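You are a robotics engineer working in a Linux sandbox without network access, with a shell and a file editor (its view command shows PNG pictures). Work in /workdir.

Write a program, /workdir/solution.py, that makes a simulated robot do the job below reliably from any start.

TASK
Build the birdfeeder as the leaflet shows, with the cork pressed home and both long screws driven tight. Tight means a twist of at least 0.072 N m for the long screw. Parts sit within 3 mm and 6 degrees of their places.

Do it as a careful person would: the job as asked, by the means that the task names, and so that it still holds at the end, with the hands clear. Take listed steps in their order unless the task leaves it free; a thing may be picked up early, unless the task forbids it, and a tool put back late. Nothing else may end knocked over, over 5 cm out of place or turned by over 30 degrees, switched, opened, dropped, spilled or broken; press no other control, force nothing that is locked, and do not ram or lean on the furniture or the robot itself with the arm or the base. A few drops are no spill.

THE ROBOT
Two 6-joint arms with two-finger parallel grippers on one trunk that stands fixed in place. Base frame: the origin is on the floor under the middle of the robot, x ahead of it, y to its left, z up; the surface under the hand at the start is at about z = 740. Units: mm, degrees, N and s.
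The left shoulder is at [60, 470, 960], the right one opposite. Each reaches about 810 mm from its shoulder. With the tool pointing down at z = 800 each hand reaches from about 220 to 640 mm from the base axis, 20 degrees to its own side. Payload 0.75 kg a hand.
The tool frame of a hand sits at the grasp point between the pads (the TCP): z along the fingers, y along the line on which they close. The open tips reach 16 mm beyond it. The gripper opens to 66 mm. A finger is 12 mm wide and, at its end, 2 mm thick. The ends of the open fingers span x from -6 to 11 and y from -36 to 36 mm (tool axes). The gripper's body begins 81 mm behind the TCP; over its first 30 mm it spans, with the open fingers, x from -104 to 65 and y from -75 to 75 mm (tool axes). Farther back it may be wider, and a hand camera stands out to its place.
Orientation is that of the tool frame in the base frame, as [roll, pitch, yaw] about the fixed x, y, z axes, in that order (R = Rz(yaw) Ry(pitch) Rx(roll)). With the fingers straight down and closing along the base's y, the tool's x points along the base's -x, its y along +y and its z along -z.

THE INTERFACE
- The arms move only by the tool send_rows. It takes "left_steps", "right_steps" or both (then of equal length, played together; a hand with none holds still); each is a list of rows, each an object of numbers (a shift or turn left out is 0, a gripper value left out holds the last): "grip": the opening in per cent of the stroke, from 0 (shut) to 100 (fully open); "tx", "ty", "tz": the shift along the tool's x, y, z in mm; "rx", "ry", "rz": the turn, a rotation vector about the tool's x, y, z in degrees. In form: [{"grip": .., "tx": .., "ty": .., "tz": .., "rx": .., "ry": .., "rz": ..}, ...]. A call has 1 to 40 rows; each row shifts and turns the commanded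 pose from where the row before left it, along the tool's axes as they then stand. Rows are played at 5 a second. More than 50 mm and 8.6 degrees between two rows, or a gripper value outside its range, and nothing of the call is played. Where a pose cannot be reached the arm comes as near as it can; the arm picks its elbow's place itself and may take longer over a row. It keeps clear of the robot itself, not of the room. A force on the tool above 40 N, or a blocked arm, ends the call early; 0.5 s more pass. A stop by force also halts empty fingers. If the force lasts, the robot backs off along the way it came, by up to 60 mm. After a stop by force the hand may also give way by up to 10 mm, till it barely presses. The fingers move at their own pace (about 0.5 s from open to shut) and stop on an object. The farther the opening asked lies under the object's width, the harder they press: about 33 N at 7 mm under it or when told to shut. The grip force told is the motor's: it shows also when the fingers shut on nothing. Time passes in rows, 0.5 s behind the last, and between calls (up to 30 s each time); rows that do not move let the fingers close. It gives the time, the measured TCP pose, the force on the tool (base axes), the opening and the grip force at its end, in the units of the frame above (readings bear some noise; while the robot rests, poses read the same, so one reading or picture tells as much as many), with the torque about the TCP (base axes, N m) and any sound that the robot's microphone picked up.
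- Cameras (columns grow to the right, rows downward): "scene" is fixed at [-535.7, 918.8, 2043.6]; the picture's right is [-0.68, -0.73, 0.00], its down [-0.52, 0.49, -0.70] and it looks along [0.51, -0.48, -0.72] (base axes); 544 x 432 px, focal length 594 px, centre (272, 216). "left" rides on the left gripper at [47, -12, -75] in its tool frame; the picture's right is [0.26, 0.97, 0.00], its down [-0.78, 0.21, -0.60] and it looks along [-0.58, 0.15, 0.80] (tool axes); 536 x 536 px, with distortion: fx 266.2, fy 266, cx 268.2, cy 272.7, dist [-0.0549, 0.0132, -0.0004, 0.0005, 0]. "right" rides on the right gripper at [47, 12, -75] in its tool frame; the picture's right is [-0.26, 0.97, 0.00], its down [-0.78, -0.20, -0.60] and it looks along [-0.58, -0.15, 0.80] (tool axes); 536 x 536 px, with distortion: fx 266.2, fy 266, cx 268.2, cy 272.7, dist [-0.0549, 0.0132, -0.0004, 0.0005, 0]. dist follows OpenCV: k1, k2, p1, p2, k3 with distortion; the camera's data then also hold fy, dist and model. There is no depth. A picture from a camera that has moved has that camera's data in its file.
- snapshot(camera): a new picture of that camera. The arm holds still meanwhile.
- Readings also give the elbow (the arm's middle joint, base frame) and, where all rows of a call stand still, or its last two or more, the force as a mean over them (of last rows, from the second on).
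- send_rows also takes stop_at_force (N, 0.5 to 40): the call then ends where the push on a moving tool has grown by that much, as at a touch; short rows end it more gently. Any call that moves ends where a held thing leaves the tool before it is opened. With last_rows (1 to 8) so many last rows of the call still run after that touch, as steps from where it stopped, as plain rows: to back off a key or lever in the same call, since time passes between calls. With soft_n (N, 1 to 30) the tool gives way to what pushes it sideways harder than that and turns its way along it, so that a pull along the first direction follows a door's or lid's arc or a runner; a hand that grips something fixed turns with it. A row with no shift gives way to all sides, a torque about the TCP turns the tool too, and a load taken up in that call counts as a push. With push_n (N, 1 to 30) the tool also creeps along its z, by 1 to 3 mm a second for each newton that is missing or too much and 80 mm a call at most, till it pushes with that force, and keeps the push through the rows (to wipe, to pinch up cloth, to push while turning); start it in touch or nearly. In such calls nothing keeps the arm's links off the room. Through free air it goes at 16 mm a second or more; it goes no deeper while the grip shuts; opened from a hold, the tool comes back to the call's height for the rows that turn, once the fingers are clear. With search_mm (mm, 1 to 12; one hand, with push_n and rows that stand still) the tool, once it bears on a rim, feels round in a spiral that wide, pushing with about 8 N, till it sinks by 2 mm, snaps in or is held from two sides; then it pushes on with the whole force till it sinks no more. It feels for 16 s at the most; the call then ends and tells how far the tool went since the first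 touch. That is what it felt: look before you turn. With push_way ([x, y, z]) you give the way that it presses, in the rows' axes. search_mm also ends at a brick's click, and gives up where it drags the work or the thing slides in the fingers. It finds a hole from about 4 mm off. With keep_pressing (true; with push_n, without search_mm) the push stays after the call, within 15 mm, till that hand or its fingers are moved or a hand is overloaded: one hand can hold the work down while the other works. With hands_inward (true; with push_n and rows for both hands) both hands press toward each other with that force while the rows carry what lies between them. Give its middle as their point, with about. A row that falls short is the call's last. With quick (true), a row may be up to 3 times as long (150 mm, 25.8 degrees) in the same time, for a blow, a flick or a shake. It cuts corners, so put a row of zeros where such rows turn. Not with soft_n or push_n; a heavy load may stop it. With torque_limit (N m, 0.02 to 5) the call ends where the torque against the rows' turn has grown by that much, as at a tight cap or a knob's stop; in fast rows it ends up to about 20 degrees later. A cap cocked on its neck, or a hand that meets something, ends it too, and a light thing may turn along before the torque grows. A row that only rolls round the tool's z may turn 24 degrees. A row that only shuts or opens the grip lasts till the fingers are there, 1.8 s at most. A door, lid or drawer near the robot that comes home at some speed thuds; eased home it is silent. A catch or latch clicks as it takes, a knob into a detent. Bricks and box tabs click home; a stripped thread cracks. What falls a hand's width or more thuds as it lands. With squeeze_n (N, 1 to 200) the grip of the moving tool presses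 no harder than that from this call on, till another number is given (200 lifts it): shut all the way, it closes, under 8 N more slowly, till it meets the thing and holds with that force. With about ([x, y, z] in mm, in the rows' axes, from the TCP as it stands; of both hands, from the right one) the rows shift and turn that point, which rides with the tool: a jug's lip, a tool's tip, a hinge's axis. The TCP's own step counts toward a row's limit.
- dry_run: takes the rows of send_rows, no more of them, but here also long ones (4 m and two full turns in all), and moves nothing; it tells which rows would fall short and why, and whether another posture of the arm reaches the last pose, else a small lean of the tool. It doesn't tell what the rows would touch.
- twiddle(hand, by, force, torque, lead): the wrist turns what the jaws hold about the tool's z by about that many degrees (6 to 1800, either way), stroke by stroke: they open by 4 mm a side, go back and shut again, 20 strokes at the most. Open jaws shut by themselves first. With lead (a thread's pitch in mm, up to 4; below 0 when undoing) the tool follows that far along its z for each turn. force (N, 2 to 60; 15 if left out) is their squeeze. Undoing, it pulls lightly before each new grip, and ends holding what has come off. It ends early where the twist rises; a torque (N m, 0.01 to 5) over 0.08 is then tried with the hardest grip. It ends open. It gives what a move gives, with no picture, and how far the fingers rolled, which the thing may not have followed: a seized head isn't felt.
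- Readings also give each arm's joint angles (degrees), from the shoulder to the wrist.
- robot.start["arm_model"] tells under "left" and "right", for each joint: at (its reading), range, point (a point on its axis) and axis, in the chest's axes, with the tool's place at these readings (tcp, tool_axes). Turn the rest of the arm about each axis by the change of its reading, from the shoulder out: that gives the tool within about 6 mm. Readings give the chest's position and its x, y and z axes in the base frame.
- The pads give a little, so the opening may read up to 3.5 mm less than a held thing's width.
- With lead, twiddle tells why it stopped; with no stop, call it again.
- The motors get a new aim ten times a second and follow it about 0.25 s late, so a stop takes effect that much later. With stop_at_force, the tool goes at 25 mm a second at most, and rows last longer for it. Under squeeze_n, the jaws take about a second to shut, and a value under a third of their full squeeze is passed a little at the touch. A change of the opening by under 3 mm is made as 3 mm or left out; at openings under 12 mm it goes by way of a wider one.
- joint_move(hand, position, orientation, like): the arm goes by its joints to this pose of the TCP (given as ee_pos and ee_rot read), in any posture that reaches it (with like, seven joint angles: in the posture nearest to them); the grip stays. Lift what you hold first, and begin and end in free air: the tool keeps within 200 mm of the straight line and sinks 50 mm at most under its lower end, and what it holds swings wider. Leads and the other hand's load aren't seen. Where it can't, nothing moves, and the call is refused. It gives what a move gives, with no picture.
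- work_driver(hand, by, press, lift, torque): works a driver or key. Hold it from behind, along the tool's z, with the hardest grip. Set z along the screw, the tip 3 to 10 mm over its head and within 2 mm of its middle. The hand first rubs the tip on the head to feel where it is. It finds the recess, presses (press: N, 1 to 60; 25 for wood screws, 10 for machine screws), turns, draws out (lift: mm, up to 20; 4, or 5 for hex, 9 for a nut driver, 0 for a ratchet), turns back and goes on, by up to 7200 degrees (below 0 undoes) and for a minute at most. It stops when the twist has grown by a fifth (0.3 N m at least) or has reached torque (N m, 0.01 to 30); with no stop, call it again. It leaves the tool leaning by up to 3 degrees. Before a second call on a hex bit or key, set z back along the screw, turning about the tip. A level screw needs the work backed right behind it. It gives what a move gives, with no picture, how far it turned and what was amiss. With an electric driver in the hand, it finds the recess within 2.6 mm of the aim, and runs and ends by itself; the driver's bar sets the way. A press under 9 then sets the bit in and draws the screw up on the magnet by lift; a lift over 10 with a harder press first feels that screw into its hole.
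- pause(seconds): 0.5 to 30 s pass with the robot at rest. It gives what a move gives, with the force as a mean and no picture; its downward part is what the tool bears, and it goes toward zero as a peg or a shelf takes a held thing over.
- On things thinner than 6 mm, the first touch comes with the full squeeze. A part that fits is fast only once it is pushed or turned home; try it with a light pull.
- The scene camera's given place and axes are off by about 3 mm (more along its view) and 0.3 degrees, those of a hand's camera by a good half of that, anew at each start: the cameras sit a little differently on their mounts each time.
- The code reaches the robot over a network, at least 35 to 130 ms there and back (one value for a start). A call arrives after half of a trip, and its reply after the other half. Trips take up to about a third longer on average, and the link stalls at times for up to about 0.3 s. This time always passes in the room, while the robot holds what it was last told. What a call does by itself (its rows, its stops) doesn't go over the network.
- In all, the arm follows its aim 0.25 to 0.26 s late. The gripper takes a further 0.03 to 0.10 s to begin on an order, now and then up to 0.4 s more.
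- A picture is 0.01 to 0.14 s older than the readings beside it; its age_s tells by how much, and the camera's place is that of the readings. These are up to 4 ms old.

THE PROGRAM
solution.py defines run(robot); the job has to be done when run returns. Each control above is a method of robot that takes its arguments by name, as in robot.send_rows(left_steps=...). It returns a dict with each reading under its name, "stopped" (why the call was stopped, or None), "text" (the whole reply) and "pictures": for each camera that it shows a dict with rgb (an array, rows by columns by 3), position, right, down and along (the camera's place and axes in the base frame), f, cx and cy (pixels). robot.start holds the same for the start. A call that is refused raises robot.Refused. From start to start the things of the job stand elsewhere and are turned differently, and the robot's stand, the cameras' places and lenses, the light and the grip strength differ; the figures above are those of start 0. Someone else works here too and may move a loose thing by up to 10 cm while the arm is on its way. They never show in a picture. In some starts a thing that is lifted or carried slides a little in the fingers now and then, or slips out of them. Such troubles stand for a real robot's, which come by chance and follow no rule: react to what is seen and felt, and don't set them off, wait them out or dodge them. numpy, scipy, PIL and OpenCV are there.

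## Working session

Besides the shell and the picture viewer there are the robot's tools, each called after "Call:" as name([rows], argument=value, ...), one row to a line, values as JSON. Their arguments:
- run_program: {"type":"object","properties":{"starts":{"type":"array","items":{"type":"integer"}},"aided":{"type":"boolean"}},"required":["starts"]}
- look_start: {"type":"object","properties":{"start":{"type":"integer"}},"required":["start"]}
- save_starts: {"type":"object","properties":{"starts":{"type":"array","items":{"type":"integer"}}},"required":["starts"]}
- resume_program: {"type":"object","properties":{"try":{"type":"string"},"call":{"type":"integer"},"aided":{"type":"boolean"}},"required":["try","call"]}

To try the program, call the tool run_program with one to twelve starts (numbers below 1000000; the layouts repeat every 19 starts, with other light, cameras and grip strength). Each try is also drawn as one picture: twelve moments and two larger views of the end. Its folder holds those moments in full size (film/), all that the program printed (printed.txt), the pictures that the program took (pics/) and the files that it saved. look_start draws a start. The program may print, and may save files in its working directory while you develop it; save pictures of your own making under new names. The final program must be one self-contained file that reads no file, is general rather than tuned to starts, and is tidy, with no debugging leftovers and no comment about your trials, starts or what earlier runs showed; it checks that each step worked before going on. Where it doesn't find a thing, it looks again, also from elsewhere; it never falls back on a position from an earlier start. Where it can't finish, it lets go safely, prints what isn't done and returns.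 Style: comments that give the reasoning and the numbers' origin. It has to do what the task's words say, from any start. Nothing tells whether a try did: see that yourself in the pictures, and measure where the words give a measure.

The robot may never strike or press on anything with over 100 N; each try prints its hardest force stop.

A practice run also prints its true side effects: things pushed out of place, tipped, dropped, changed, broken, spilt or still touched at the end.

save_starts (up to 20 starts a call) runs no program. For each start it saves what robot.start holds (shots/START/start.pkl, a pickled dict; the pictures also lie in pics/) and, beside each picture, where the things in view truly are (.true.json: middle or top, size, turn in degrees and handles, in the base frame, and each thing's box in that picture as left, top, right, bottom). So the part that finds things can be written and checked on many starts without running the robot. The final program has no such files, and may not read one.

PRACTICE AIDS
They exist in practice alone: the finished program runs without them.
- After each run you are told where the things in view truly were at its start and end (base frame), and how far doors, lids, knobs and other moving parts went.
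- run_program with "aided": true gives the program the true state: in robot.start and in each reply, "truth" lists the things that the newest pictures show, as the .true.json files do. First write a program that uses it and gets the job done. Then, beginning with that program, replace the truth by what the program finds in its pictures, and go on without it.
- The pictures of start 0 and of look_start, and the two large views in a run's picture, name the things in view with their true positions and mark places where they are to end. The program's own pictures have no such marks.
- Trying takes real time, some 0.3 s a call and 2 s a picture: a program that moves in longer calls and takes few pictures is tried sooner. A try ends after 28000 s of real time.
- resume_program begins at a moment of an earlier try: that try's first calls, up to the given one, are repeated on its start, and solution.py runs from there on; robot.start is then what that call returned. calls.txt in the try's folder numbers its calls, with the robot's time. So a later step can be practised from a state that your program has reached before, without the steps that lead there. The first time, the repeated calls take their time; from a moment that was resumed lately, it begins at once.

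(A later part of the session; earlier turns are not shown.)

```bash
cd /workdir && cat src/d_arm.py src/e_view.py
```

```text
# ----------------------------------------------------------------------------
# Belief: one Kalman filter over the arms' hidden errors and the poses of all things.
# ----------------------------------------------------------------------------
class Belief:
    """Each member owns a block of the state and has locate(): its pose in the room, and how a change
    of the state twists that pose (in the room's axes)."""
    SIZE = 204  # two arms of 30 numbers, and up to 24 things of 6

    def __init__(self):
        self.P = np.zeros((self.SIZE, self.SIZE))
        self.members, self.used = [], 0

    def enter(self, member, deviations):
        member.block = slice(self.used, self.used + len(deviations))
        self.used += len(deviations)
        self.members.append(member)
        self.reset(member.block, deviations)

    def reset(self, block, deviations):
        self.P[block, :] = self.P[:, block] = 0
        self.loosen(block, deviations)

    def loosen(self, block, deviations):
        self.P[block, block] += np.diag(np.square(deviations)) if np.ndim(deviations) == 1 else deviations

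    def relative(self, a, b):
        """b's pose in a's frame (the room's if a is None), and how the state twists it in b's own axes."""
        T, J = b.locate()
        Ta, Ja = a.locate() if a else (np.eye(4), 0)
        return inv(Ta) @ T, adjoint(inv(T)) @ (J - Ja)

    def doubt(self, a, b):
        G = self.relative(a, b)[1]
        return G @ self.P @ G.T

    def learn(self, a, b, T, weight, pull=0.0):
        """Takes in that b's pose in a's frame is T, twisted by what solves weight @ twist = pull."""
        total = np.zeros(self.SIZE)
        for _ in range(3):
            now, G = self.relative(a, b)
            PG = self.P @ G.T
            gain = PG @ np.linalg.inv(np.eye(6) + weight @ G @ PG)
            step = gain @ (pull + weight @ (to_twist(inv(now) @ T) + G @ total)) - total
            total += step
            for member in self.members:
                member.nudge(step[member.block])
            if np.abs((G @ step)[3:]).max() < 0.3 * DEG:
                break
        self.P -= gain @ weight @ PG.T
        self.P = (self.P + self.P.T) / 2


class Thing:
    """Its pose is kept in its parent's frame: the room (None), a hand, or the thing that it sits in."""

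    def __init__(self, belief, kind, T, deviations, parent=None):
        self.belief, self.kind, self.shape, self.T, self.parent = belief, kind, kind.shape, T, parent
        self.seat = None     # its place in the base's frame, once it sits there
        self.lost = False
        belief.enter(self, deviations)

    def nudge(self, step):
        if step.any():
            self.T = self.T @ from_twist(step)

    def pose(self):
        return self.parent.pose() @ self.T if self.parent else self.T

    def locate(self):
        T, J = self.parent.locate() if self.parent else (np.eye(4), np.zeros((6, Belief.SIZE)))
        T = T @ self.T
        J[:, self.block] += adjoint(T)
        return T, J

    def pass_to(self, parent, deviations):
        """Changes the parent and keeps the pose, which the change disturbs by about the deviations."""
        self.T, G = self.belief.relative(parent, self)
        P = self.belief.P
        P[self.block, :] = G @ P
        P[:, self.block] = P @ G.T
        self.parent = parent
        self.belief.loosen(self.block, deviations)

    def put(self, parent, T, deviations):
        self.parent, self.T = parent, T
        self.belief.reset(self.block, deviations)


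# ----------------------------------------------------------------------------
# The arms. Link lengths and joint ranges are those of robot.start["arm_model"].
# ----------------------------------------------------------------------------
UPPER_ARM, FOREARM, WRIST = np.array([60.0, 0, 300]), 300.0, 199.8
LOWEST, HIGHEST = np.array([-175, -104, 2, -175, 8, -175]), np.array([175, 70, 178, 175, 126, 175])
REACH = 594.0  # of 606: closer to the stretched arm the elbow swings far for every millimetre
TIP = np.array([3.5, 0, 16])  # the middle of the fingers' ends
OPENING = 66.0

# The gripper in the tool frame, from the task's figures and from its outline in the hand cameras.
# A finger's y counts outward from its pad.
FINGER = ([(x, y, 16) for x in (-1.2, 8.7) for y in (0, 1.5)] + [(-23, 5.5, -53), (-23, 27, -53), (20, 5, -37), (20, 22, -37)],
          [(x, y, z) for x, z in ((19, -42), (26, -45), (28, -52), (20, -75), (-30, -75), (-30, -64), (-23, -53))
           for y in (6.5, 26.5)])
GRIPPER_BODY = [box(-38, 28, -76, 76, -108, -75, False), box(-40, 30, -25, 25, -170, -108, False),
                box(-120, -40, -26, 26, -146, -89, False)]

# The stand's table-like top as the robot keeps clear of it, and each arm's turret on it.
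STAND = Shape([box(-100, 175, -700, 700, 770, 837, False)] + [drum(95, 2, 837, 1000, (60, s * 470)) for s in SIGNS])


def rotation_y(a):
    c, s = math.cos(a), math.sin(a)
    return np.array([[c, 0, s], [0, 1, 0], [-s, 0, c]])


def rotation_z(a):
    c, s = math.cos(a), math.sin(a)
    return np.array([[c, -s, 0], [s, c, 0], [0, 0, 1]])


class Arm:
    """q holds the six joint angles as they are read. The true arm differs by `error`: an offset and a
    scale error at each joint, a twist of the arm on its stand, one of the camera on the hand, and a
    small twist of the hand that changes with the posture and stands for everything else."""
    WANDER = spread(0.3, 0.04)
    DEVIATIONS = np.r_[0.7, 0.7, 0.7, 2.5, 2.5, 2.5, [0.12] * 6, spread(4, 0.2), spread(1.5, 0.2), WANDER]

    def __init__(self, belief, name, start):
        self.belief, self.name, self.side = belief, name, 1 if name == 'left' else -1
        self.shoulder = np.array([60.0, 470.0 * self.side, 960.0])
        self.error = np.zeros(30)
        belief.enter(self, self.DEVIATIONS)
        self.held, self.shapes = None, {}
        self.q = self.solve(self.reading(start), strict=False)
        self.width = start[name + '_grip_width']
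        self.mount = inv(self.reading(start)) @ given_pose(start['pictures'][name])
        self.lens = Lens(start['pictures'][name])

    def reading(self, reply):
        axes = Rotation.from_euler('xyz', reply[self.name + '_ee_rot'], degrees=True).as_matrix()
        return pose(reply[self.name + '_ee_pos'], axes)

    def links(self, q):
        """The ideal arm: its tool pose, and a point and the axis of each joint."""
        a = np.asarray(q) * DEG
        turret = rotation_z(-self.side * a[0])
        fore = turret @ rotation_y(a[1] + a[2])
        rolled = fore @ rotation_z(-self.side * a[3])
        hand = rolled @ rotation_y(a[4]) @ rotation_z(-self.side * a[5])
        elbow = self.shoulder + turret @ rotation_y(a[1]) @ UPPER_ARM
        wrist = elbow + FOREARM * fore[:, 2]
        points = np.array([self.shoulder, self.shoulder, elbow, wrist, wrist, wrist])
        axes = np.array([-self.side * EZ, turret[:, 1], turret[:, 1], -self.side * fore[:, 2], rolled[:, 1],
                         -self.side * hand[:, 2]])
        return pose(wrist + WRIST * hand[:, 2], hand), points, axes

    def solve(self, T, strict=True):
        """The ideal arm's joint angles, elbow up; None where the wrist is out of reach."""
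        x, y, z = T[:3, 3] - WRIST * T[:3, 2] - self.shoulder
        span, upper = math.sqrt(x * x + y * y + z * z), math.hypot(60, 300)
        if strict and not 120 < span < REACH:
            return None
        azimuth, slope = math.atan2(y, x), math.atan2(math.hypot(x, y), z)
        lower = slope - math.acos(min(1, (upper ** 2 + span ** 2 - FOREARM ** 2) / (2 * upper * span))) - math.atan2(60, 300)
        fore = slope + math.acos(min(1, (FOREARM ** 2 + span ** 2 - upper ** 2) / (2 * FOREARM * span)))
        R = (rotation_z(azimuth) @ rotation_y(fore)).T @ T[:3, :3]
        return np.array([-self.side * azimuth, lower, fore - lower, -self.side * math.atan2(R[1, 2], R[0, 2]),
                         math.acos(np.clip(R[2, 2], -1, 1)), -self.side * math.atan2(R[2, 1], -R[2, 0])]) / DEG

    def footing(self):
        return pose(self.shoulder) @ from_twist(self.error[12:18]) @ pose(-self.shoulder)

    def bent(self, q):
        return q + self.error[:6] + self.error[6:12] * q / 100

    def pose(self, q=None):
        """Where the tool truly is."""
        return self.footing() @ self.links(self.bent(self.q if q is None else q))[0] @ from_twist(self.error[24:])

    def joints_for(self, T, margin=3.0):
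        """The readings at which the tool truly is at T, or None."""
        q = self.solve(inv(self.footing()) @ T @ inv(from_twist(self.error[24:])))
        if q is None:
            return None
        q = (q - self.error[:6]) / (1 + self.error[6:12] / 100)
        return q if (q > LOWEST + margin).all() and (q < HIGHEST - margin).all() and abs(q[3]) < 120 else None

    def locate(self, q=None):
        q = self.q if q is None else q
        _, points, axes = self.links(self.bent(q))
        T, footing = self.pose(q), self.footing()
        joints = adjoint(footing) @ np.c_[np.cross(points, axes), axes].T * DEG
        J = np.zeros((6, Belief.SIZE))
        J[:, self.block] = np.c_[joints, joints * q / 100, adjoint(footing @ pose(self.shoulder)), np.zeros((6, 6)), adjoint(T)]
        return T, J

    def camera_on_hand(self):
        return self.mount @ from_twist(self.error[18:24])

    def nudge(self, step):
        self.error += step

    def moved_to(self, q):
        """What was learnt of the posture's own error fades over some 40 degrees of joint travel."""
        keep = math.exp(-np.linalg.norm(q - self.q) / 40)
        block = slice(self.block.stop - 6, self.block.stop)
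        self.error[24:] *= keep
        self.belief.P[block, :] *= keep
        self.belief.P[:, block] *= keep
        self.belief.loosen(block, self.WANDER * math.sqrt(1 - keep ** 2))
        self.q = q

    def fingers(self, width):
        return [np.array(points) * (1, s, 1) + (0, s * width / 2, 0) for s in SIGNS for points in FINGER]

    def gripper(self, width=None):
        width = int(round(self.width if width is None else width))
        if width not in self.shapes:
            camera = box(28, 65, -12 * self.side - 14, -12 * self.side + 14, -98, -67, False)
            self.shapes[width] = Shape([Hull(points) for points in self.fingers(width)] + GRIPPER_BODY + [camera])
        return self.shapes[width]

    def load(self):
        return [(self.held.shape, self.held.T)] if self.held else []

    def bones(self, q):
        """Points along the upper arm, forearm and wrist; the links are some 40 mm thick around them."""
        T, points, _ = self.links(self.bent(q))
        return np.vstack([np.linspace(points[1], points[2], 6)[2:], np.linspace(points[2], points[3], 11)[1:],
                          apply(T, (0, 0, -165))])


# ----------------------------------------------------------------------------
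# Pictures: a thing's pose is measured by laying its shape's edges on the picture's edges.
# ----------------------------------------------------------------------------
def given_pose(picture):
    axes = np.c_[picture['right'], picture['down'], picture['along']]
    return pose(picture['position'], Rotation.from_matrix(axes).as_matrix())


class Lens:
    def __init__(self, picture):
        self.size = np.asarray(picture['rgb']).shape[1::-1]
        self.focal = np.array([picture['f'], picture.get('fy', picture['f'])], float)
        self.centre = np.array([picture['cx'], picture['cy']], float)
        self.dist = np.array(picture.get('dist', np.zeros(5)), float)

    def project(self, points):
        z = np.maximum(points[:, 2], 1.0)
        x, y = np.clip(points[:, 0] / z, -2, 2), np.clip(points[:, 1] / z, -2, 2)
        k1, k2, p1, p2, k3 = self.dist
        r2 = x * x + y * y
        gain = 1 + r2 * (k1 + r2 * (k2 + r2 * k3))
        return np.stack([x * gain + 2 * p1 * x * y + p2 * (r2 + 2 * x * x),
                         y * gain + 2 * p2 * x * y + p1 * (r2 + 2 * y * y)], 1) * self.focal + self.centre

    def rays(self, pixels):
        matrix = np.array([[self.focal[0], 0, self.centre[0]], [0, self.focal[1], self.centre[1]], [0, 0, 1]])
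        return np.c_[cv2.undistortPoints(np.asarray(pixels, float)[:, None], matrix, self.dist)[:, 0], np.ones(len(pixels))]


class Edges:
    """Samples of a shape's edges as a camera sees them from the pose T."""

    def __init__(self, lens, rows, T, step):
        self.rows = rows
        points = apply(T, rows[:, :3])
        self.pixel = lens.project(points)
        flow = np.stack([lens.project(points + 0.01 * T[:3, k]) - self.pixel for k in range(3)], 1) * 100
        along = np.einsum('nk,nkp->np', rows[:, 3:6], flow)
        self.normal = unit(along) @ np.array([[0., 1], [-1, 0]])
        across = np.einsum('nkp,np->nk', flow, self.normal)
        # Pixels across the edge for each unit of a twist in the shape's axes.
        self.J = np.c_[across, np.cross(rows[:, :3], across)]
        # Samples closer than 4 pixels share their noise.
        self.share = np.minimum(np.linalg.norm(along, axis=1) * step / 4, 1.5)
        self.zoom = np.linalg.norm(across, axis=1)

    def weights(self, trust):
        """A sample scatters by 0.6 pixels; a whole line is off by 0.15 pixels and 0.08 mm besides."""
        weight = trust * self.share / 0.6 ** 2
        line = np.unique(self.rows[:, 12], return_inverse=True)[1]
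        return weight / (1 + np.bincount(line, weight)[line] * (0.15 ** 2 + (0.08 * self.zoom) ** 2))


class Viewpoint:
    """A hand's camera at the joint angles q, with the picture's area that its own fingers cover."""

    def __init__(self, arm, q, width):
        self.arm, self.lens, self.q = arm, arm.lens, q
        self.blocked = np.ones(self.lens.size[::-1], np.uint8)
        self.blocked[4:-4, 4:-4] = 0
        for points in arm.fingers(width):
            # Grown by 1.2 mm for the camera's uncertain place on the hand.
            grown = np.vstack([points + s * 1.2 * axis for s in SIGNS for axis in (EX, EY, EZ)])
            self.cover(self.blocked, apply(inv(arm.camera_on_hand()), grown))

    def cover(self, mask, points):
        """Marks the outline of a convex body, given by points in the camera's frame, with a rim of 2 pixels."""
        outline = cv2.convexHull((points[:, :2] / np.maximum(points[:, 2:], 3)).astype(np.float32))[:, 0]
        outline = np.linspace(outline, np.roll(outline, -1, 0), 5, endpoint=False, axis=1).reshape(-1, 2)
        outline = np.rint(self.lens.project(np.c_[outline, np.ones(len(outline))] * 10)).astype(np.int32)
        cv2.fillPoly(mask, [outline], 1)
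        cv2.polylines(mask, [outline], True, 1, 5)

    def pose(self):
        return self.arm.pose(self.q) @ self.arm.camera_on_hand()

    def locate(self):
        T, J = self.arm.locate(self.q)
        T = T @ self.arm.camera_on_hand()
        J[:, self.arm.block.start + 18:self.arm.block.start + 24] += adjoint(T)
        return T, J

    def shows(self, points):
        """Which points, in the camera's frame, fall on the free part of the picture."""
        u, v = np.clip(np.rint(self.lens.project(points)).astype(int), 0, np.array(self.lens.size) - 1).T
        return (points[:, 2] > 10) & (self.blocked[v, u] == 0)

    def visible(self, shape, T, screens=(), stride=1):
        """The edge samples in sight; screens are other shapes with their poses in the camera's frame."""
        eye = inv(T)[:3, 3]
        rows = shape.edges(eye)[::stride]
        rows = rows[self.shows(apply(T, rows[:, :3]))]
        lifted = rows[:, :3] + 0.4 * unit(eye - rows[:, :3]) + 0.2 * (rows[:, 6:9] + rows[:, 9:12])
        for other, To, margin in [(shape, T, -0.15)] + [(other, To, 0.3) for other, To in screens]:
            if len(rows):
                back = inv(To)
                keep = ~other.hides(back[:3, 3], apply(back @ T, lifted), margin)
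                rows, lifted = rows[keep], lifted[keep]
        return rows


class Match:
    """A fitted pose in the camera's frame. weight and pull: the normal equations of the edges alone.
    support: the share of the expected edges that the picture shows there. length: those, in pixels."""

    def __init__(self, T, weight, pull, support, length):
        self.T, self.weight, self.pull, self.support, self.length = T, weight, pull, support, length


class View(Viewpoint):
    def __init__(self, arm, picture, q, width):
        super().__init__(arm, q, width)
        self.image = cv2.GaussianBlur(np.asarray(picture['rgb'], np.float32), (0, 0), 0.6)
        # Most of a picture is plain, so its median slope is the camera's grain.
        slope = np.linalg.norm(self.image[::4, 2::4] - self.image[::4, :-2:4][:, :self.image[:, 2::4].shape[1]], axis=2) / 2
        self.grain = float(np.median(slope[self.blocked[::4, 2::4] == 0]))

    def colours(self):
        """How well each pixel fits each colour class, from 0 to 1. The log ratios of red to green and of
        green to blue do not depend on the light; the grey of table and wall gives the camera's cast."""
        log = np.log(self.image + 6)
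        u, v = log[..., 0] - log[..., 1], log[..., 1] - log[..., 2]
        grey = (np.abs(u - 0.04) < 0.15) & (np.abs(v - 0.09) < 0.15) & (self.image[..., 1] > 50) & (self.blocked == 0)
        u, v = (u - np.median(u[grey]), v - np.median(v[grey])) if grey.sum() > 2000 else (u - 0.04, v - 0.09)

        def ramp(value, none, full):
            return np.clip((value - none) / (full - none), 0, 1)

        return {'wood': ramp(u, 0.22, 0.34) * ramp(v - u, -0.3, -0.1) * ramp(v - u, 0.35, 0.22),
                'pale': ramp(v, 0.08, 0.2) * ramp(u, 0, 0.08) * ramp(u, 0.4, 0.3) * ramp(v - u, 0.4, 0.25),
                'green': ramp(u, -0.06, -0.16) * ramp(v, 0, 0.1), 'red': ramp(u - v, 0.3, 0.6),
                'grey': ramp(np.hypot(u, v), 0.26, 0.12)}

    def edgels(self):
        """The picture's edge pixels: the row and column of each, its ray, that of the next along its edge, and its clearness."""
        gx, gy = (cv2.Sobel(self.image, cv2.CV_32F, dx, 1 - dx, scale=1 / 8) for dx in (1, 0))
        xx, xy, yy = (gx * gx).sum(2), (gx * gy).sum(2), (gy * gy).sum(2)
        slope, across = np.sqrt(xx + yy), np.arctan2(2 * xy, xx - yy) / 2
        v, u = np.nonzero((slope > 1.5 + 1.5 * self.grain) & (self.blocked == 0))
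        cos, sin, here = np.cos(across[v, u]), np.sin(across[v, u]), slope[v, u]
        du, dv = np.rint(cos).astype(int), np.rint(sin).astype(int)
        crest = (here > slope[v - dv, u - du]) & (here >= slope[v + dv, u + du])
        strength = here[crest] - 1 - 1.2 * self.grain
        return ((v[crest], u[crest]), self.lens.rays(np.c_[u, v][crest]), self.lens.rays(np.c_[u - sin, v + cos][crest]),
                strength / (strength + 6))

    def slopes(self, edges, reach):
        """The colour's slope across each sample, from -reach to reach pixels in half pixels."""
        steps = np.arange(-reach - 0.5, reach + 0.6, 0.5)
        along = edges.normal @ np.array([[0., 1], [-1, 0]])
        profile = 0
        for side in (-1.2, 0, 1.2):
            at = ((edges.pixel + side * along)[:, None] + steps[:, None] * edges.normal[:, None]).astype(np.float32)
            profile = profile + cv2.remap(self.image, at, None, cv2.INTER_CUBIC, borderMode=cv2.BORDER_REPLICATE) / 3
        return np.linalg.norm(profile[:, 2:] - profile[:, :-2], axis=2)

    def peaks(self, edges, reach):
        """The places of the slope's peaks across each sample, and how clearly each is an edge (0 to 1)."""
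        slope = self.slopes(edges, reach + 0.5)
        before, here, after = slope[:, :-2], slope[:, 1:-1], slope[:, 2:]
        strength = np.where((here > before) & (here >= after), np.maximum(here - 1 - 1.2 * self.grain, 0), 0)
        offset = 0.25 * (before - after) / np.minimum(before - 2 * here + after, -1e-6)
        return np.arange(-reach, reach + 0.1, 0.5) + np.clip(offset, -0.25, 0.25), strength / (strength + 6)

    def nearest(self, edges, tolerance):
        offset, clear = self.peaks(edges, int(2 * tolerance + 1))
        trust = clear / (1 + (offset / tolerance) ** 2) ** 2
        best = np.arange(len(trust)), trust.argmax(1)
        return offset[best], trust[best]

    def refine(self, shape, T, rows, expected, prior, tolerances):
        """Gauss-Newton steps; the prior holds what the edges leave free."""
        for tolerance in tolerances:
            edges = Edges(self.lens, rows, T, shape.step)
            offset, trust = self.nearest(edges, tolerance)
            weight = edges.weights(trust) * min(1, 0.8 / tolerance) ** 2
            H, pull = edges.J.T @ (weight[:, None] * edges.J), edges.J.T @ (weight * offset)
            step = np.linalg.solve(H + prior, pull - prior @ to_twist(inv(expected) @ T))
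            T = T @ from_twist(step)
        shown = trust @ edges.share
        return Match(T, H, pull - H @ step, shown / max(edges.share.sum(), 1e-6), 4 * shown)

    def match(self, shape, expected, doubt, screens=(), guess=None, search=8.0):
        """The best fit near the expected pose, whose covariance is doubt. Parallel edges make many wrong
        fits, so poses are drawn at random around the best so far, up to some `search` pixels, till that
        brings nothing better: once where the doubt spans two pixels, four times where it spans eight."""
        T = expected if guess is None else guess
        prior = np.linalg.inv(doubt + np.diag(spread(0.05, 0.02) ** 2))
        random = np.random.default_rng(0)
        best, idle, patience = -np.inf, 0, 1
        while idle < patience:
            rows = self.visible(shape, T, screens)
            if len(rows) < 8:
                return None
            few = rows[::1 + len(rows) // 250]
            edges = Edges(self.lens, few, T, shape.step * len(rows) / len(few))
            moves = edges.J.T @ edges.J / len(few)
            scatter = np.linalg.inv(prior / 4 + moves / search ** 2)
            wide = math.sqrt(np.trace(moves @ scatter))
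            starts = [T] + (self.draw(edges, T, scatter, moves, wide, random) if wide > 1.5 else [])
            fits = [self.refine(shape, start, few, expected, prior, (2, 1.3, 0.8)) for start in starts]
            errors = [to_twist(inv(expected) @ fit.T) for fit in fits]
            # One standard deviation against the prior counts as much as a pixel and a half of edge.
            merit = [fit.length * len(rows) / len(few) - 1.5 * e @ prior @ e for fit, e in zip(fits, errors)]
            idle = 0 if max(merit) > best + 0.03 * abs(max(merit)) + 1 else idle + 1
            best, T, patience = max(best, *merit), fits[int(np.argmax(merit))].T, min(int(wide / 4), 4)
        rows = self.visible(shape, T, screens)
        return self.refine(shape, T, rows, expected, prior, (1, 0.7, 0.7)) if len(rows) >= 8 else None

    def draw(self, edges, T, scatter, moves, wide, random):
        """Up to four distinct poses that lay the samples on edges, each draw narrower than the one before."""
        reach = int(2 * wide + 3)
        clear = self.peaks(edges, reach)[1].astype(np.float32)
        twists = random.standard_normal((2000, 6)) @ np.linalg.cholesky(scatter).T * random.uniform(0.2, 1, (2000, 1))
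        for blur, count in ((max(wide / 8, 1), 16), (max(wide / 16, 0.8), 10), (0.7, 4)):
            table = cv2.GaussianBlur(cv2.dilate(clear, np.ones((1, 1 + 2 * int(2 * blur)))), (0, 1), 2 * blur)
            place = np.clip(np.rint(2 * (twists @ edges.J.T + reach)).astype(int), 0, table.shape[1] - 1)
            twists, best = twists[np.argsort(-(table[np.arange(len(table)), place] @ edges.share))], []
            while len(best) < count and len(twists):
                best.append(twists[0])
                twists = twists[(((twists - best[-1]) @ moves) * (twists - best[-1])).sum(1) > (1.5 * blur) ** 2]
            narrow = np.linalg.cholesky(np.linalg.inv(np.linalg.inv(scatter) + moves / blur ** 2))
            twists = np.repeat(best, 100, 0) + random.standard_normal((100 * len(best), 6)) @ narrow.T * 0.7
        return [T @ from_twist(twist) for twist in best]
```

```bash
cd /workdir && cat src/f_hand.py src/g_space.py src/h_bench.py
```

```text
# ----------------------------------------------------------------------------
# Driving an arm.
# ----------------------------------------------------------------------------
class Trouble(Exception):
    """A step did not work out; it may be tried again."""


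DOWN = np.diag([-1.0, 1, -1])
FAST, STEADY, SLOW = 34.0, 12.0, 3.0  # mm a row


def facing(yaw, pitch=0.0, roll=0.0):
    """Tool axes: fingers down, camera looking along the yaw; the pitch swings the fingers that way."""
    return turn(EZ, yaw) @ turn(EY, -pitch) @ turn(EX, roll) @ DOWN


def size_of(step):
    """A step's length in mm, where the 8.6 degrees allowed to a row count as its 50 mm."""
    twist = to_twist(step)
    return max(np.linalg.norm(twist[:3]), np.linalg.norm(twist[3:]) / DEG * 50 / 8.6)


class Hand(Arm):
    """Each joint is a spring with friction. It trails its aim by a sag, in proportion to gravity's
    torque, and by a band in the direction of travel. Both are added to the aims beforehand; the
    figures are from slow moves to and fro, and a small filter for each joint keeps them up to date."""
    SAG = np.array([0, 0.16, 0.13, 0.77, 1.1, 0])           # degrees per N m
    BAND = np.array([0.25, 0.25, 0.55, 0.22, 0.22, 0.42])   # degrees

    def __init__(self, bench, name):
        super().__init__(bench.belief, name, bench.robot.start)
        self.bench, self.grasp = bench, None
        self.aim = None                                      # the commanded pose, while it is known
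        self.lags = np.c_[np.zeros(6), self.BAND]
        self.lag_doubt = np.tile(np.diag([0.2, 0.08]) ** 2, (6, 1, 1))

    def lag(self, q, way):
        T, points, axes = self.links(q)
        weights = [((points[1] + points[2]) / 2, 0.8, 2), ((points[2] + points[3]) / 2, 0.6, 3), (apply(T, (0, 0, -120)), 0.9, 6)]
        if self.held:
            weights.append((apply(T @ self.held.T, self.held.shape.middle), self.held.kind.mass, 6))
        torque = np.zeros(6)
        for at, mass, joints in weights:
            arm = at - points[:joints]
            torque[:joints] += 9.81e-3 * mass * (axes[:joints, 1] * arm[:, 0] - axes[:joints, 0] * arm[:, 1])
        band = self.lags[:, 1] + np.r_[0, 0.09 * abs(torque[1]), np.zeros(4)]
        return self.lags[:, 0] - self.SAG * torque + band * way

    def learn_lag(self, goal, way, travel):
        self.lag_doubt[:, 0, 0] += 0.02 ** 2 + (0.003 * min(travel, 40)) ** 2
        for j in np.flatnonzero(np.abs(way) > 0.9):
            h, P = np.array([1, way[j]]), self.lag_doubt[j]
            gain = P @ h / (h @ P @ h + 0.1 ** 2)
            self.lags[j] += gain * np.clip(goal[j] - self.q[j], -0.6, 0.6)
            P -= np.outer(gain, h @ P)
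        self.lags[:, 1] = np.clip(self.lags[:, 1], 0.3 * self.BAND, 2 * self.BAND)

    def grip_of(self, width):
        return float(np.clip(width / OPENING * 100, 0, 100))

    def send(self, rows, **options):
        return self.bench.call('send_rows', **{self.name + '_steps': rows}, **options)

    def resume(self):
        """Makes the commanded pose known: rows only tell changes, a joint move tells the pose itself."""
        aim = self.links(self.q + self.lag(self.q, 0))[0]
        self.bench.call('joint_move', hand=self.name, position=aim[:3, 3].tolist(), like=np.insert(self.q, 2, 0).tolist(),
                        orientation=Rotation.from_matrix(aim[:3, :3]).as_euler('xyz', degrees=True).tolist())
        self.aim = aim

    def play(self, aims, width=None, **options):
        """Sends the commanded poses as rows. A stop, by force or because a held thing is lost, is trouble."""
        rows = []
        for aim in aims:
            for left in range(math.ceil(size_of(inv(self.aim) @ aim) / 48 + 1e-9), 0, -1):
                twist = to_twist(inv(self.aim) @ aim) / left
                rows.append(dict(zip(('tx', 'ty', 'tz', 'rx', 'ry', 'rz'), np.r_[twist[:3], twist[3:] / DEG].tolist())))
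                self.aim = self.aim @ from_twist(twist)
        if width is not None:
            rows[0]['grip'] = self.grip_of(width)
        for first in range(0, len(rows), 40):
            reply = self.send(rows[first:first + 40], **options)
            if reply['stopped']:
                self.aim = self.reading(reply)
                raise Trouble(f"the {self.name} arm was stopped: {reply['stopped']}")
        return reply

    def follow(self, path, speed, width=None, free=True):
        """Runs along joint waypoints, easing in and out. The last row takes the band away again, or the
        joints would creep on. Only moves through free air teach the lags."""
        if self.aim is None:
            self.resume()
        path = np.vstack([self.q, path])
        poses = [self.links(q)[0] for q in path]
        steps = [max(size_of(inv(a) @ b), 5 * np.abs(dq).max()) for a, b, dq in zip(poses, poses[1:], np.diff(path, axis=0))]
        length = np.r_[0, np.cumsum(steps)]
        t = np.linspace(0, 1, 3 + math.ceil(1.5 * length[-1] / speed))
        rows = np.stack([np.interp(length[-1] * t * t * (3 - 2 * t), length, joint) for joint in path.T], 1)
        way, aims = np.zeros(6), []
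        for before, q in zip(rows, rows[1:]):
            way = np.clip(way + (q - before) / 0.08, -1, 1)
            aims.append(self.links(q + self.lag(q, way))[0])
        goal = path[-1]
        reply = self.play(aims + [aims[-1]] * 2 + [self.links(goal + self.lag(goal, 0))[0]], width)
        if free:
            self.learn_lag(goal, way, np.linalg.norm(goal - path[0]))
        return reply

    def straight(self, start, goal, margin=1.0):
        """Joint waypoints along a straight line of the true tool, or None."""
        twist = to_twist(inv(start) @ goal)
        count = 1 + int(size_of(from_twist(twist)) / 12)
        path = [self.joints_for(start @ from_twist(twist * (k + 1) / count), margin) for k in range(count)]
        return None if any(q is None for q in path) else path

    def standoff(self, T, by):
        """The pose drawn back along the fingers and, where that is out of reach, toward the camera's side."""
        poses = (T @ pose((aside, 0, -by)) for aside in (0, 10, 20, 40, 70) if aside < by)
        return next((back for back in poses if self.joints_for(back) is not None), None)

    def go(self, goal, speed=STEADY, width=None, free=True):
        path = None if goal is None else self.straight(self.pose(), goal)
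        if path is None:
            raise Trouble(f'the {self.name} arm cannot reach')
        return self.follow(path, speed, width, free)

    def open_to(self, width):
        reply = self.send([{'grip': self.grip_of(width)}])
        return reply[self.name + '_grip_width']


# ----------------------------------------------------------------------------
# Room to move.
# ----------------------------------------------------------------------------
LINK = 42.0      # an arm's half thickness
BERTH = 22.0     # kept on journeys: the tool trails its aim and cuts corners by some 10 mm


class Space:
    """What one hand has to keep clear of: the table, the stand, solids as (shape, pose), and the other
    arm in some postures. A load is a (shape, pose in the hand)."""

    def __init__(self, hand, solids, other=None, postures=(), furniture=True):
        self.hand, self.solids, self.furniture = hand, list(solids), furniture
        self.bones = np.vstack([other.bones(q) for q in postures]) if postures else np.zeros((0, 3))
        for q in postures:
            self.solids += [(shape, other.pose(q) @ T) for shape, T in [(other.gripper(OPENING), np.eye(4))] + other.load()]
        self.middles = np.array([apply(T, shape.middle) for shape, T in self.solids]).reshape(-1, 3)
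        self.radii = np.array([shape.radius for shape, _ in self.solids])

    def gaps(self, q, width, load=(), enough=BERTH):
        """The room to each obstacle, up to enough."""
        hand = self.hand
        T, gripper, bones = hand.pose(q), hand.gripper(width), hand.bones(q)
        if self.furniture:
            # The robot keeps its commanded pose off the stand by itself, and then stops short.
            yield gap(STAND, np.eye(4), gripper, hand.links(q + hand.lag(q, 0))[0], enough + 3) - 3
        for shape, at in [(gripper, T)] + [(shape, T @ held) for shape, held in load]:
            if self.furniture:
                yield apply(at, shape.corners)[:, 2].min() - TABLE
                yield gap(STAND, np.eye(4), shape, at, enough + 2) - 2
            for k in np.flatnonzero(np.linalg.norm(self.middles - apply(at, shape.middle), axis=1)
                                    < self.radii + shape.radius + enough):
                yield gap(shape, at, *self.solids[k], enough)
            if len(self.bones):
                yield shape.distance(apply(inv(at), self.bones)).min() - LINK
        apart = np.linalg.norm(self.middles[:, None] - bones, axis=2).min(1, initial=np.inf)
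        for k in np.flatnonzero(apart < self.radii + LINK + enough):
            shape, at = self.solids[k]
            yield shape.distance(apply(inv(at), bones)).min() - LINK
        yield np.linalg.norm(self.bones[:, None] - bones, axis=2).min(initial=np.inf) - 2 * LINK

    def room(self, q, width, load=(), enough=BERTH):
        return min(enough, *self.gaps(q, width, load, enough))

    def crowding(self, q, width, load=(), least=0.5):
        """A cost for every obstacle within 12 mm; infinite where one is closer than `least`."""
        cost = 0.0
        for room in self.gaps(q, width, load, 12.0):
            if room < least:
                return math.inf
            cost += (max(12 - room, 0) / 8) ** 3
        return cost

    def raised(self, q, by):
        """The joints with the tool shifted, and drawn toward the shoulder where it is then out of reach."""
        T = shifted(self.hand.links(q)[0], by)
        wrist = T[:3, 3] - WRIST * T[:3, 2] - self.hand.shoulder
        beyond = np.linalg.norm(wrist[:2]) - math.sqrt(max((REACH - 10) ** 2 - wrist[2] ** 2, 0))
        q_up = self.hand.solve(shifted(T, -max(beyond, 0) * unit(wrist * (1, 1, 0))), strict=False)
        return np.clip(q + wrap(q_up - q), LOWEST + 5, HIGHEST - 5)

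    def route(self, start, goal, width, load=()):
        """Joint waypoints on a cubic curve whose inner control points lie over its ends: as low as gives
        the full berth, which grows from what there is at either end. None if no curve does."""
        ends = [self.room(q, width, load) - 1.5 for q in (start, goal)]
        random = np.random.default_rng(0)
        rises = [(a * EZ, b * EZ) for a, b in ((0, 0), (50, 50), (110, 110), (40, 170), (170, 40), (180, 180), (260, 260))]
        rises += [random.uniform((-160, -160, 0), (160, 160, 330), (2, 3)) for _ in range(40)]
        for first, second in rises:
            controls = np.array([start, self.raised(start, first), self.raised(goal, second), goal])
            t = np.linspace(0, 1, 8 + int(np.abs(np.diff(controls, axis=0)).max(1).sum() / 3))[:, None]
            path = np.hstack([(1 - t) ** 3, 3 * t * (1 - t) ** 2, 3 * t * t * (1 - t), t ** 3]) @ controls
            poses = [self.hand.links(q)[0] for q in path]
            length = np.r_[0, np.cumsum([size_of(inv(a) @ b) for a, b in zip(poses, poses[1:])])]
            need = np.minimum(BERTH - 0.1, np.minimum(ends[0] + length / 5, ends[1] + (length[-1] - length) / 5))
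            if all(room >= need[k] for k in random.permutation(len(path)) for room in self.gaps(path[k], width, load)):
                return path[1:]
        return None


# ----------------------------------------------------------------------------
# The bench: both hands and all things found so far.
# ----------------------------------------------------------------------------
# Till the table has been searched, everything up to the height of a standing driver counts as taken,
# and so does the far side, where the leaflet leans.
UNSEEN = [(Shape([box(150, 900, -700, 700, TABLE, TABLE + 230, False)], step=50), np.eye(4)),
          (Shape([box(650, 900, -700, 700, TABLE, TABLE + 270, False)], step=50), np.eye(4))]


class Bench:
    def __init__(self, robot):
        self.robot, self.belief, self.things, self.unseen = robot, Belief(), [], UNSEEN
        self.left, self.right = self.hands = Hand(self, 'left'), Hand(self, 'right')

    def call(self, control, **arguments):
        try:
            reply = getattr(self.robot, control)(**arguments)
        except self.robot.Refused as refusal:
            raise Trouble(f'{control} was refused: {refusal}') from None
        for hand in self.hands:
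            if hand.name + '_ee_pos' in reply:
                hand.moved_to(hand.solve(hand.reading(reply), strict=False))
                hand.width = reply[hand.name + '_grip_width']
        return reply

    def other(self, hand):
        return self.right if hand is self.left else self.left

    def of(self, kind):
        return [thing for thing in self.things if thing.kind is kind]

    def solids(self, without=()):
        """The things that are in no hand."""
        return self.unseen + [(thing.shape, thing.pose()) for thing in self.things
                              if thing not in without and thing.parent not in self.hands and not thing.lost]

    def space(self, hand, without=(), postures=None):
        """The other arm counts where it stands, unless other postures, or none, are given."""
        other = self.other(hand)
        return Space(hand, self.solids(without), other, [other.q] if postures is None else postures)

    def make_way(self, hand, postures):
        """Parks the other arm if it is near any of the postures."""
        other = self.other(hand)
        space = Space(hand, [], other, [other.q], furniture=False)
        if any(space.room(q, OPENING, hand.load(), 30) < 30 for q in postures if q is not None):
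            self.park(other)

    def travel(self, hand, goal, width=None):
        """Takes the hand to the joint angles; the other arm makes way if it has to."""
        if goal is None:
            raise Trouble(f'the {hand.name} arm cannot reach')
        widest = max(hand.width, width or 0)
        path = self.space(hand).route(hand.q, goal, widest, hand.load())
        if path is None and self.park(self.other(hand)):
            path = self.space(hand).route(hand.q, goal, widest, hand.load())
        if path is None:
            raise Trouble(f'no free way for the {hand.name} arm')
        hand.follow(path, FAST if hand.held is None else 0.75 * FAST, width)

    def park(self, hand):
        """Takes the hand to its own side, high up; tells whether it had to move."""
        goal = hand.joints_for(pose((290, 470 * hand.side, 1070), facing(0)))
        if np.abs(goal - hand.q).max() < 5:
            return False
        path = self.space(hand).route(hand.q, goal, hand.width, hand.load())
        if path is None:
            raise Trouble(f'no free way for the {hand.name} arm')
        hand.follow(path, FAST)
        return True

    def snap(self, hand):
        picture = self.call('snapshot', camera=hand.name)['pictures'][hand.name]
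        hand.moved_to(hand.solve(given_pose(picture) @ inv(hand.mount), strict=False))
        return View(hand, picture, hand.q, hand.width)

    def add(self, kind, T, deviations, parent=None):
        self.things.append(Thing(self.belief, kind, T, deviations, parent))
        return self.things[-1]

    def screens(self, point, thing=None):
        """What may hide the thing from a viewpoint: the other things and the other gripper, in the camera's frame."""
        other, back = self.other(point.arm), inv(point.pose())
        solids = [(t.shape, t.pose()) for t in self.things if t is not thing and not t.lost] + [(other.gripper(), other.pose())]
        return [(shape, back @ T) for shape, T in solids]

    def measure(self, view, thing, upset=None, guess=None):
        """Fits the thing in the view and learns from it; None if it is not seen there. upset: the covariance
        of a disturbance that it may have had, which is believed if it brings clearly more edges to fit."""
        screens = self.screens(view, thing)
        expected, doubt = self.belief.relative(view, thing)[0], self.belief.doubt(view, thing)
        match = view.match(thing.shape, expected, doubt, screens, guess, 8 if guess is None else 12)
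        moved = None if upset is None else view.match(thing.shape, expected, doubt + upset, screens)
        if moved and match and moved.length < 1.12 * match.length + 15:
            moved = None
        match = moved or match
        note('  see', view.arm.name[0], thing.kind.name, 'MOVED' if moved else '', match and '%.2f %d' % (match.support, match.length), match and tw(inv(expected) @ match.T))  # DEV
        if match is None or match.support < thing.kind.least or match.length < 30:
            return None
        if moved:
            self.belief.loosen(thing.block, upset)
        self.belief.learn(view, thing, match.T, match.weight, match.pull)
        return match
```

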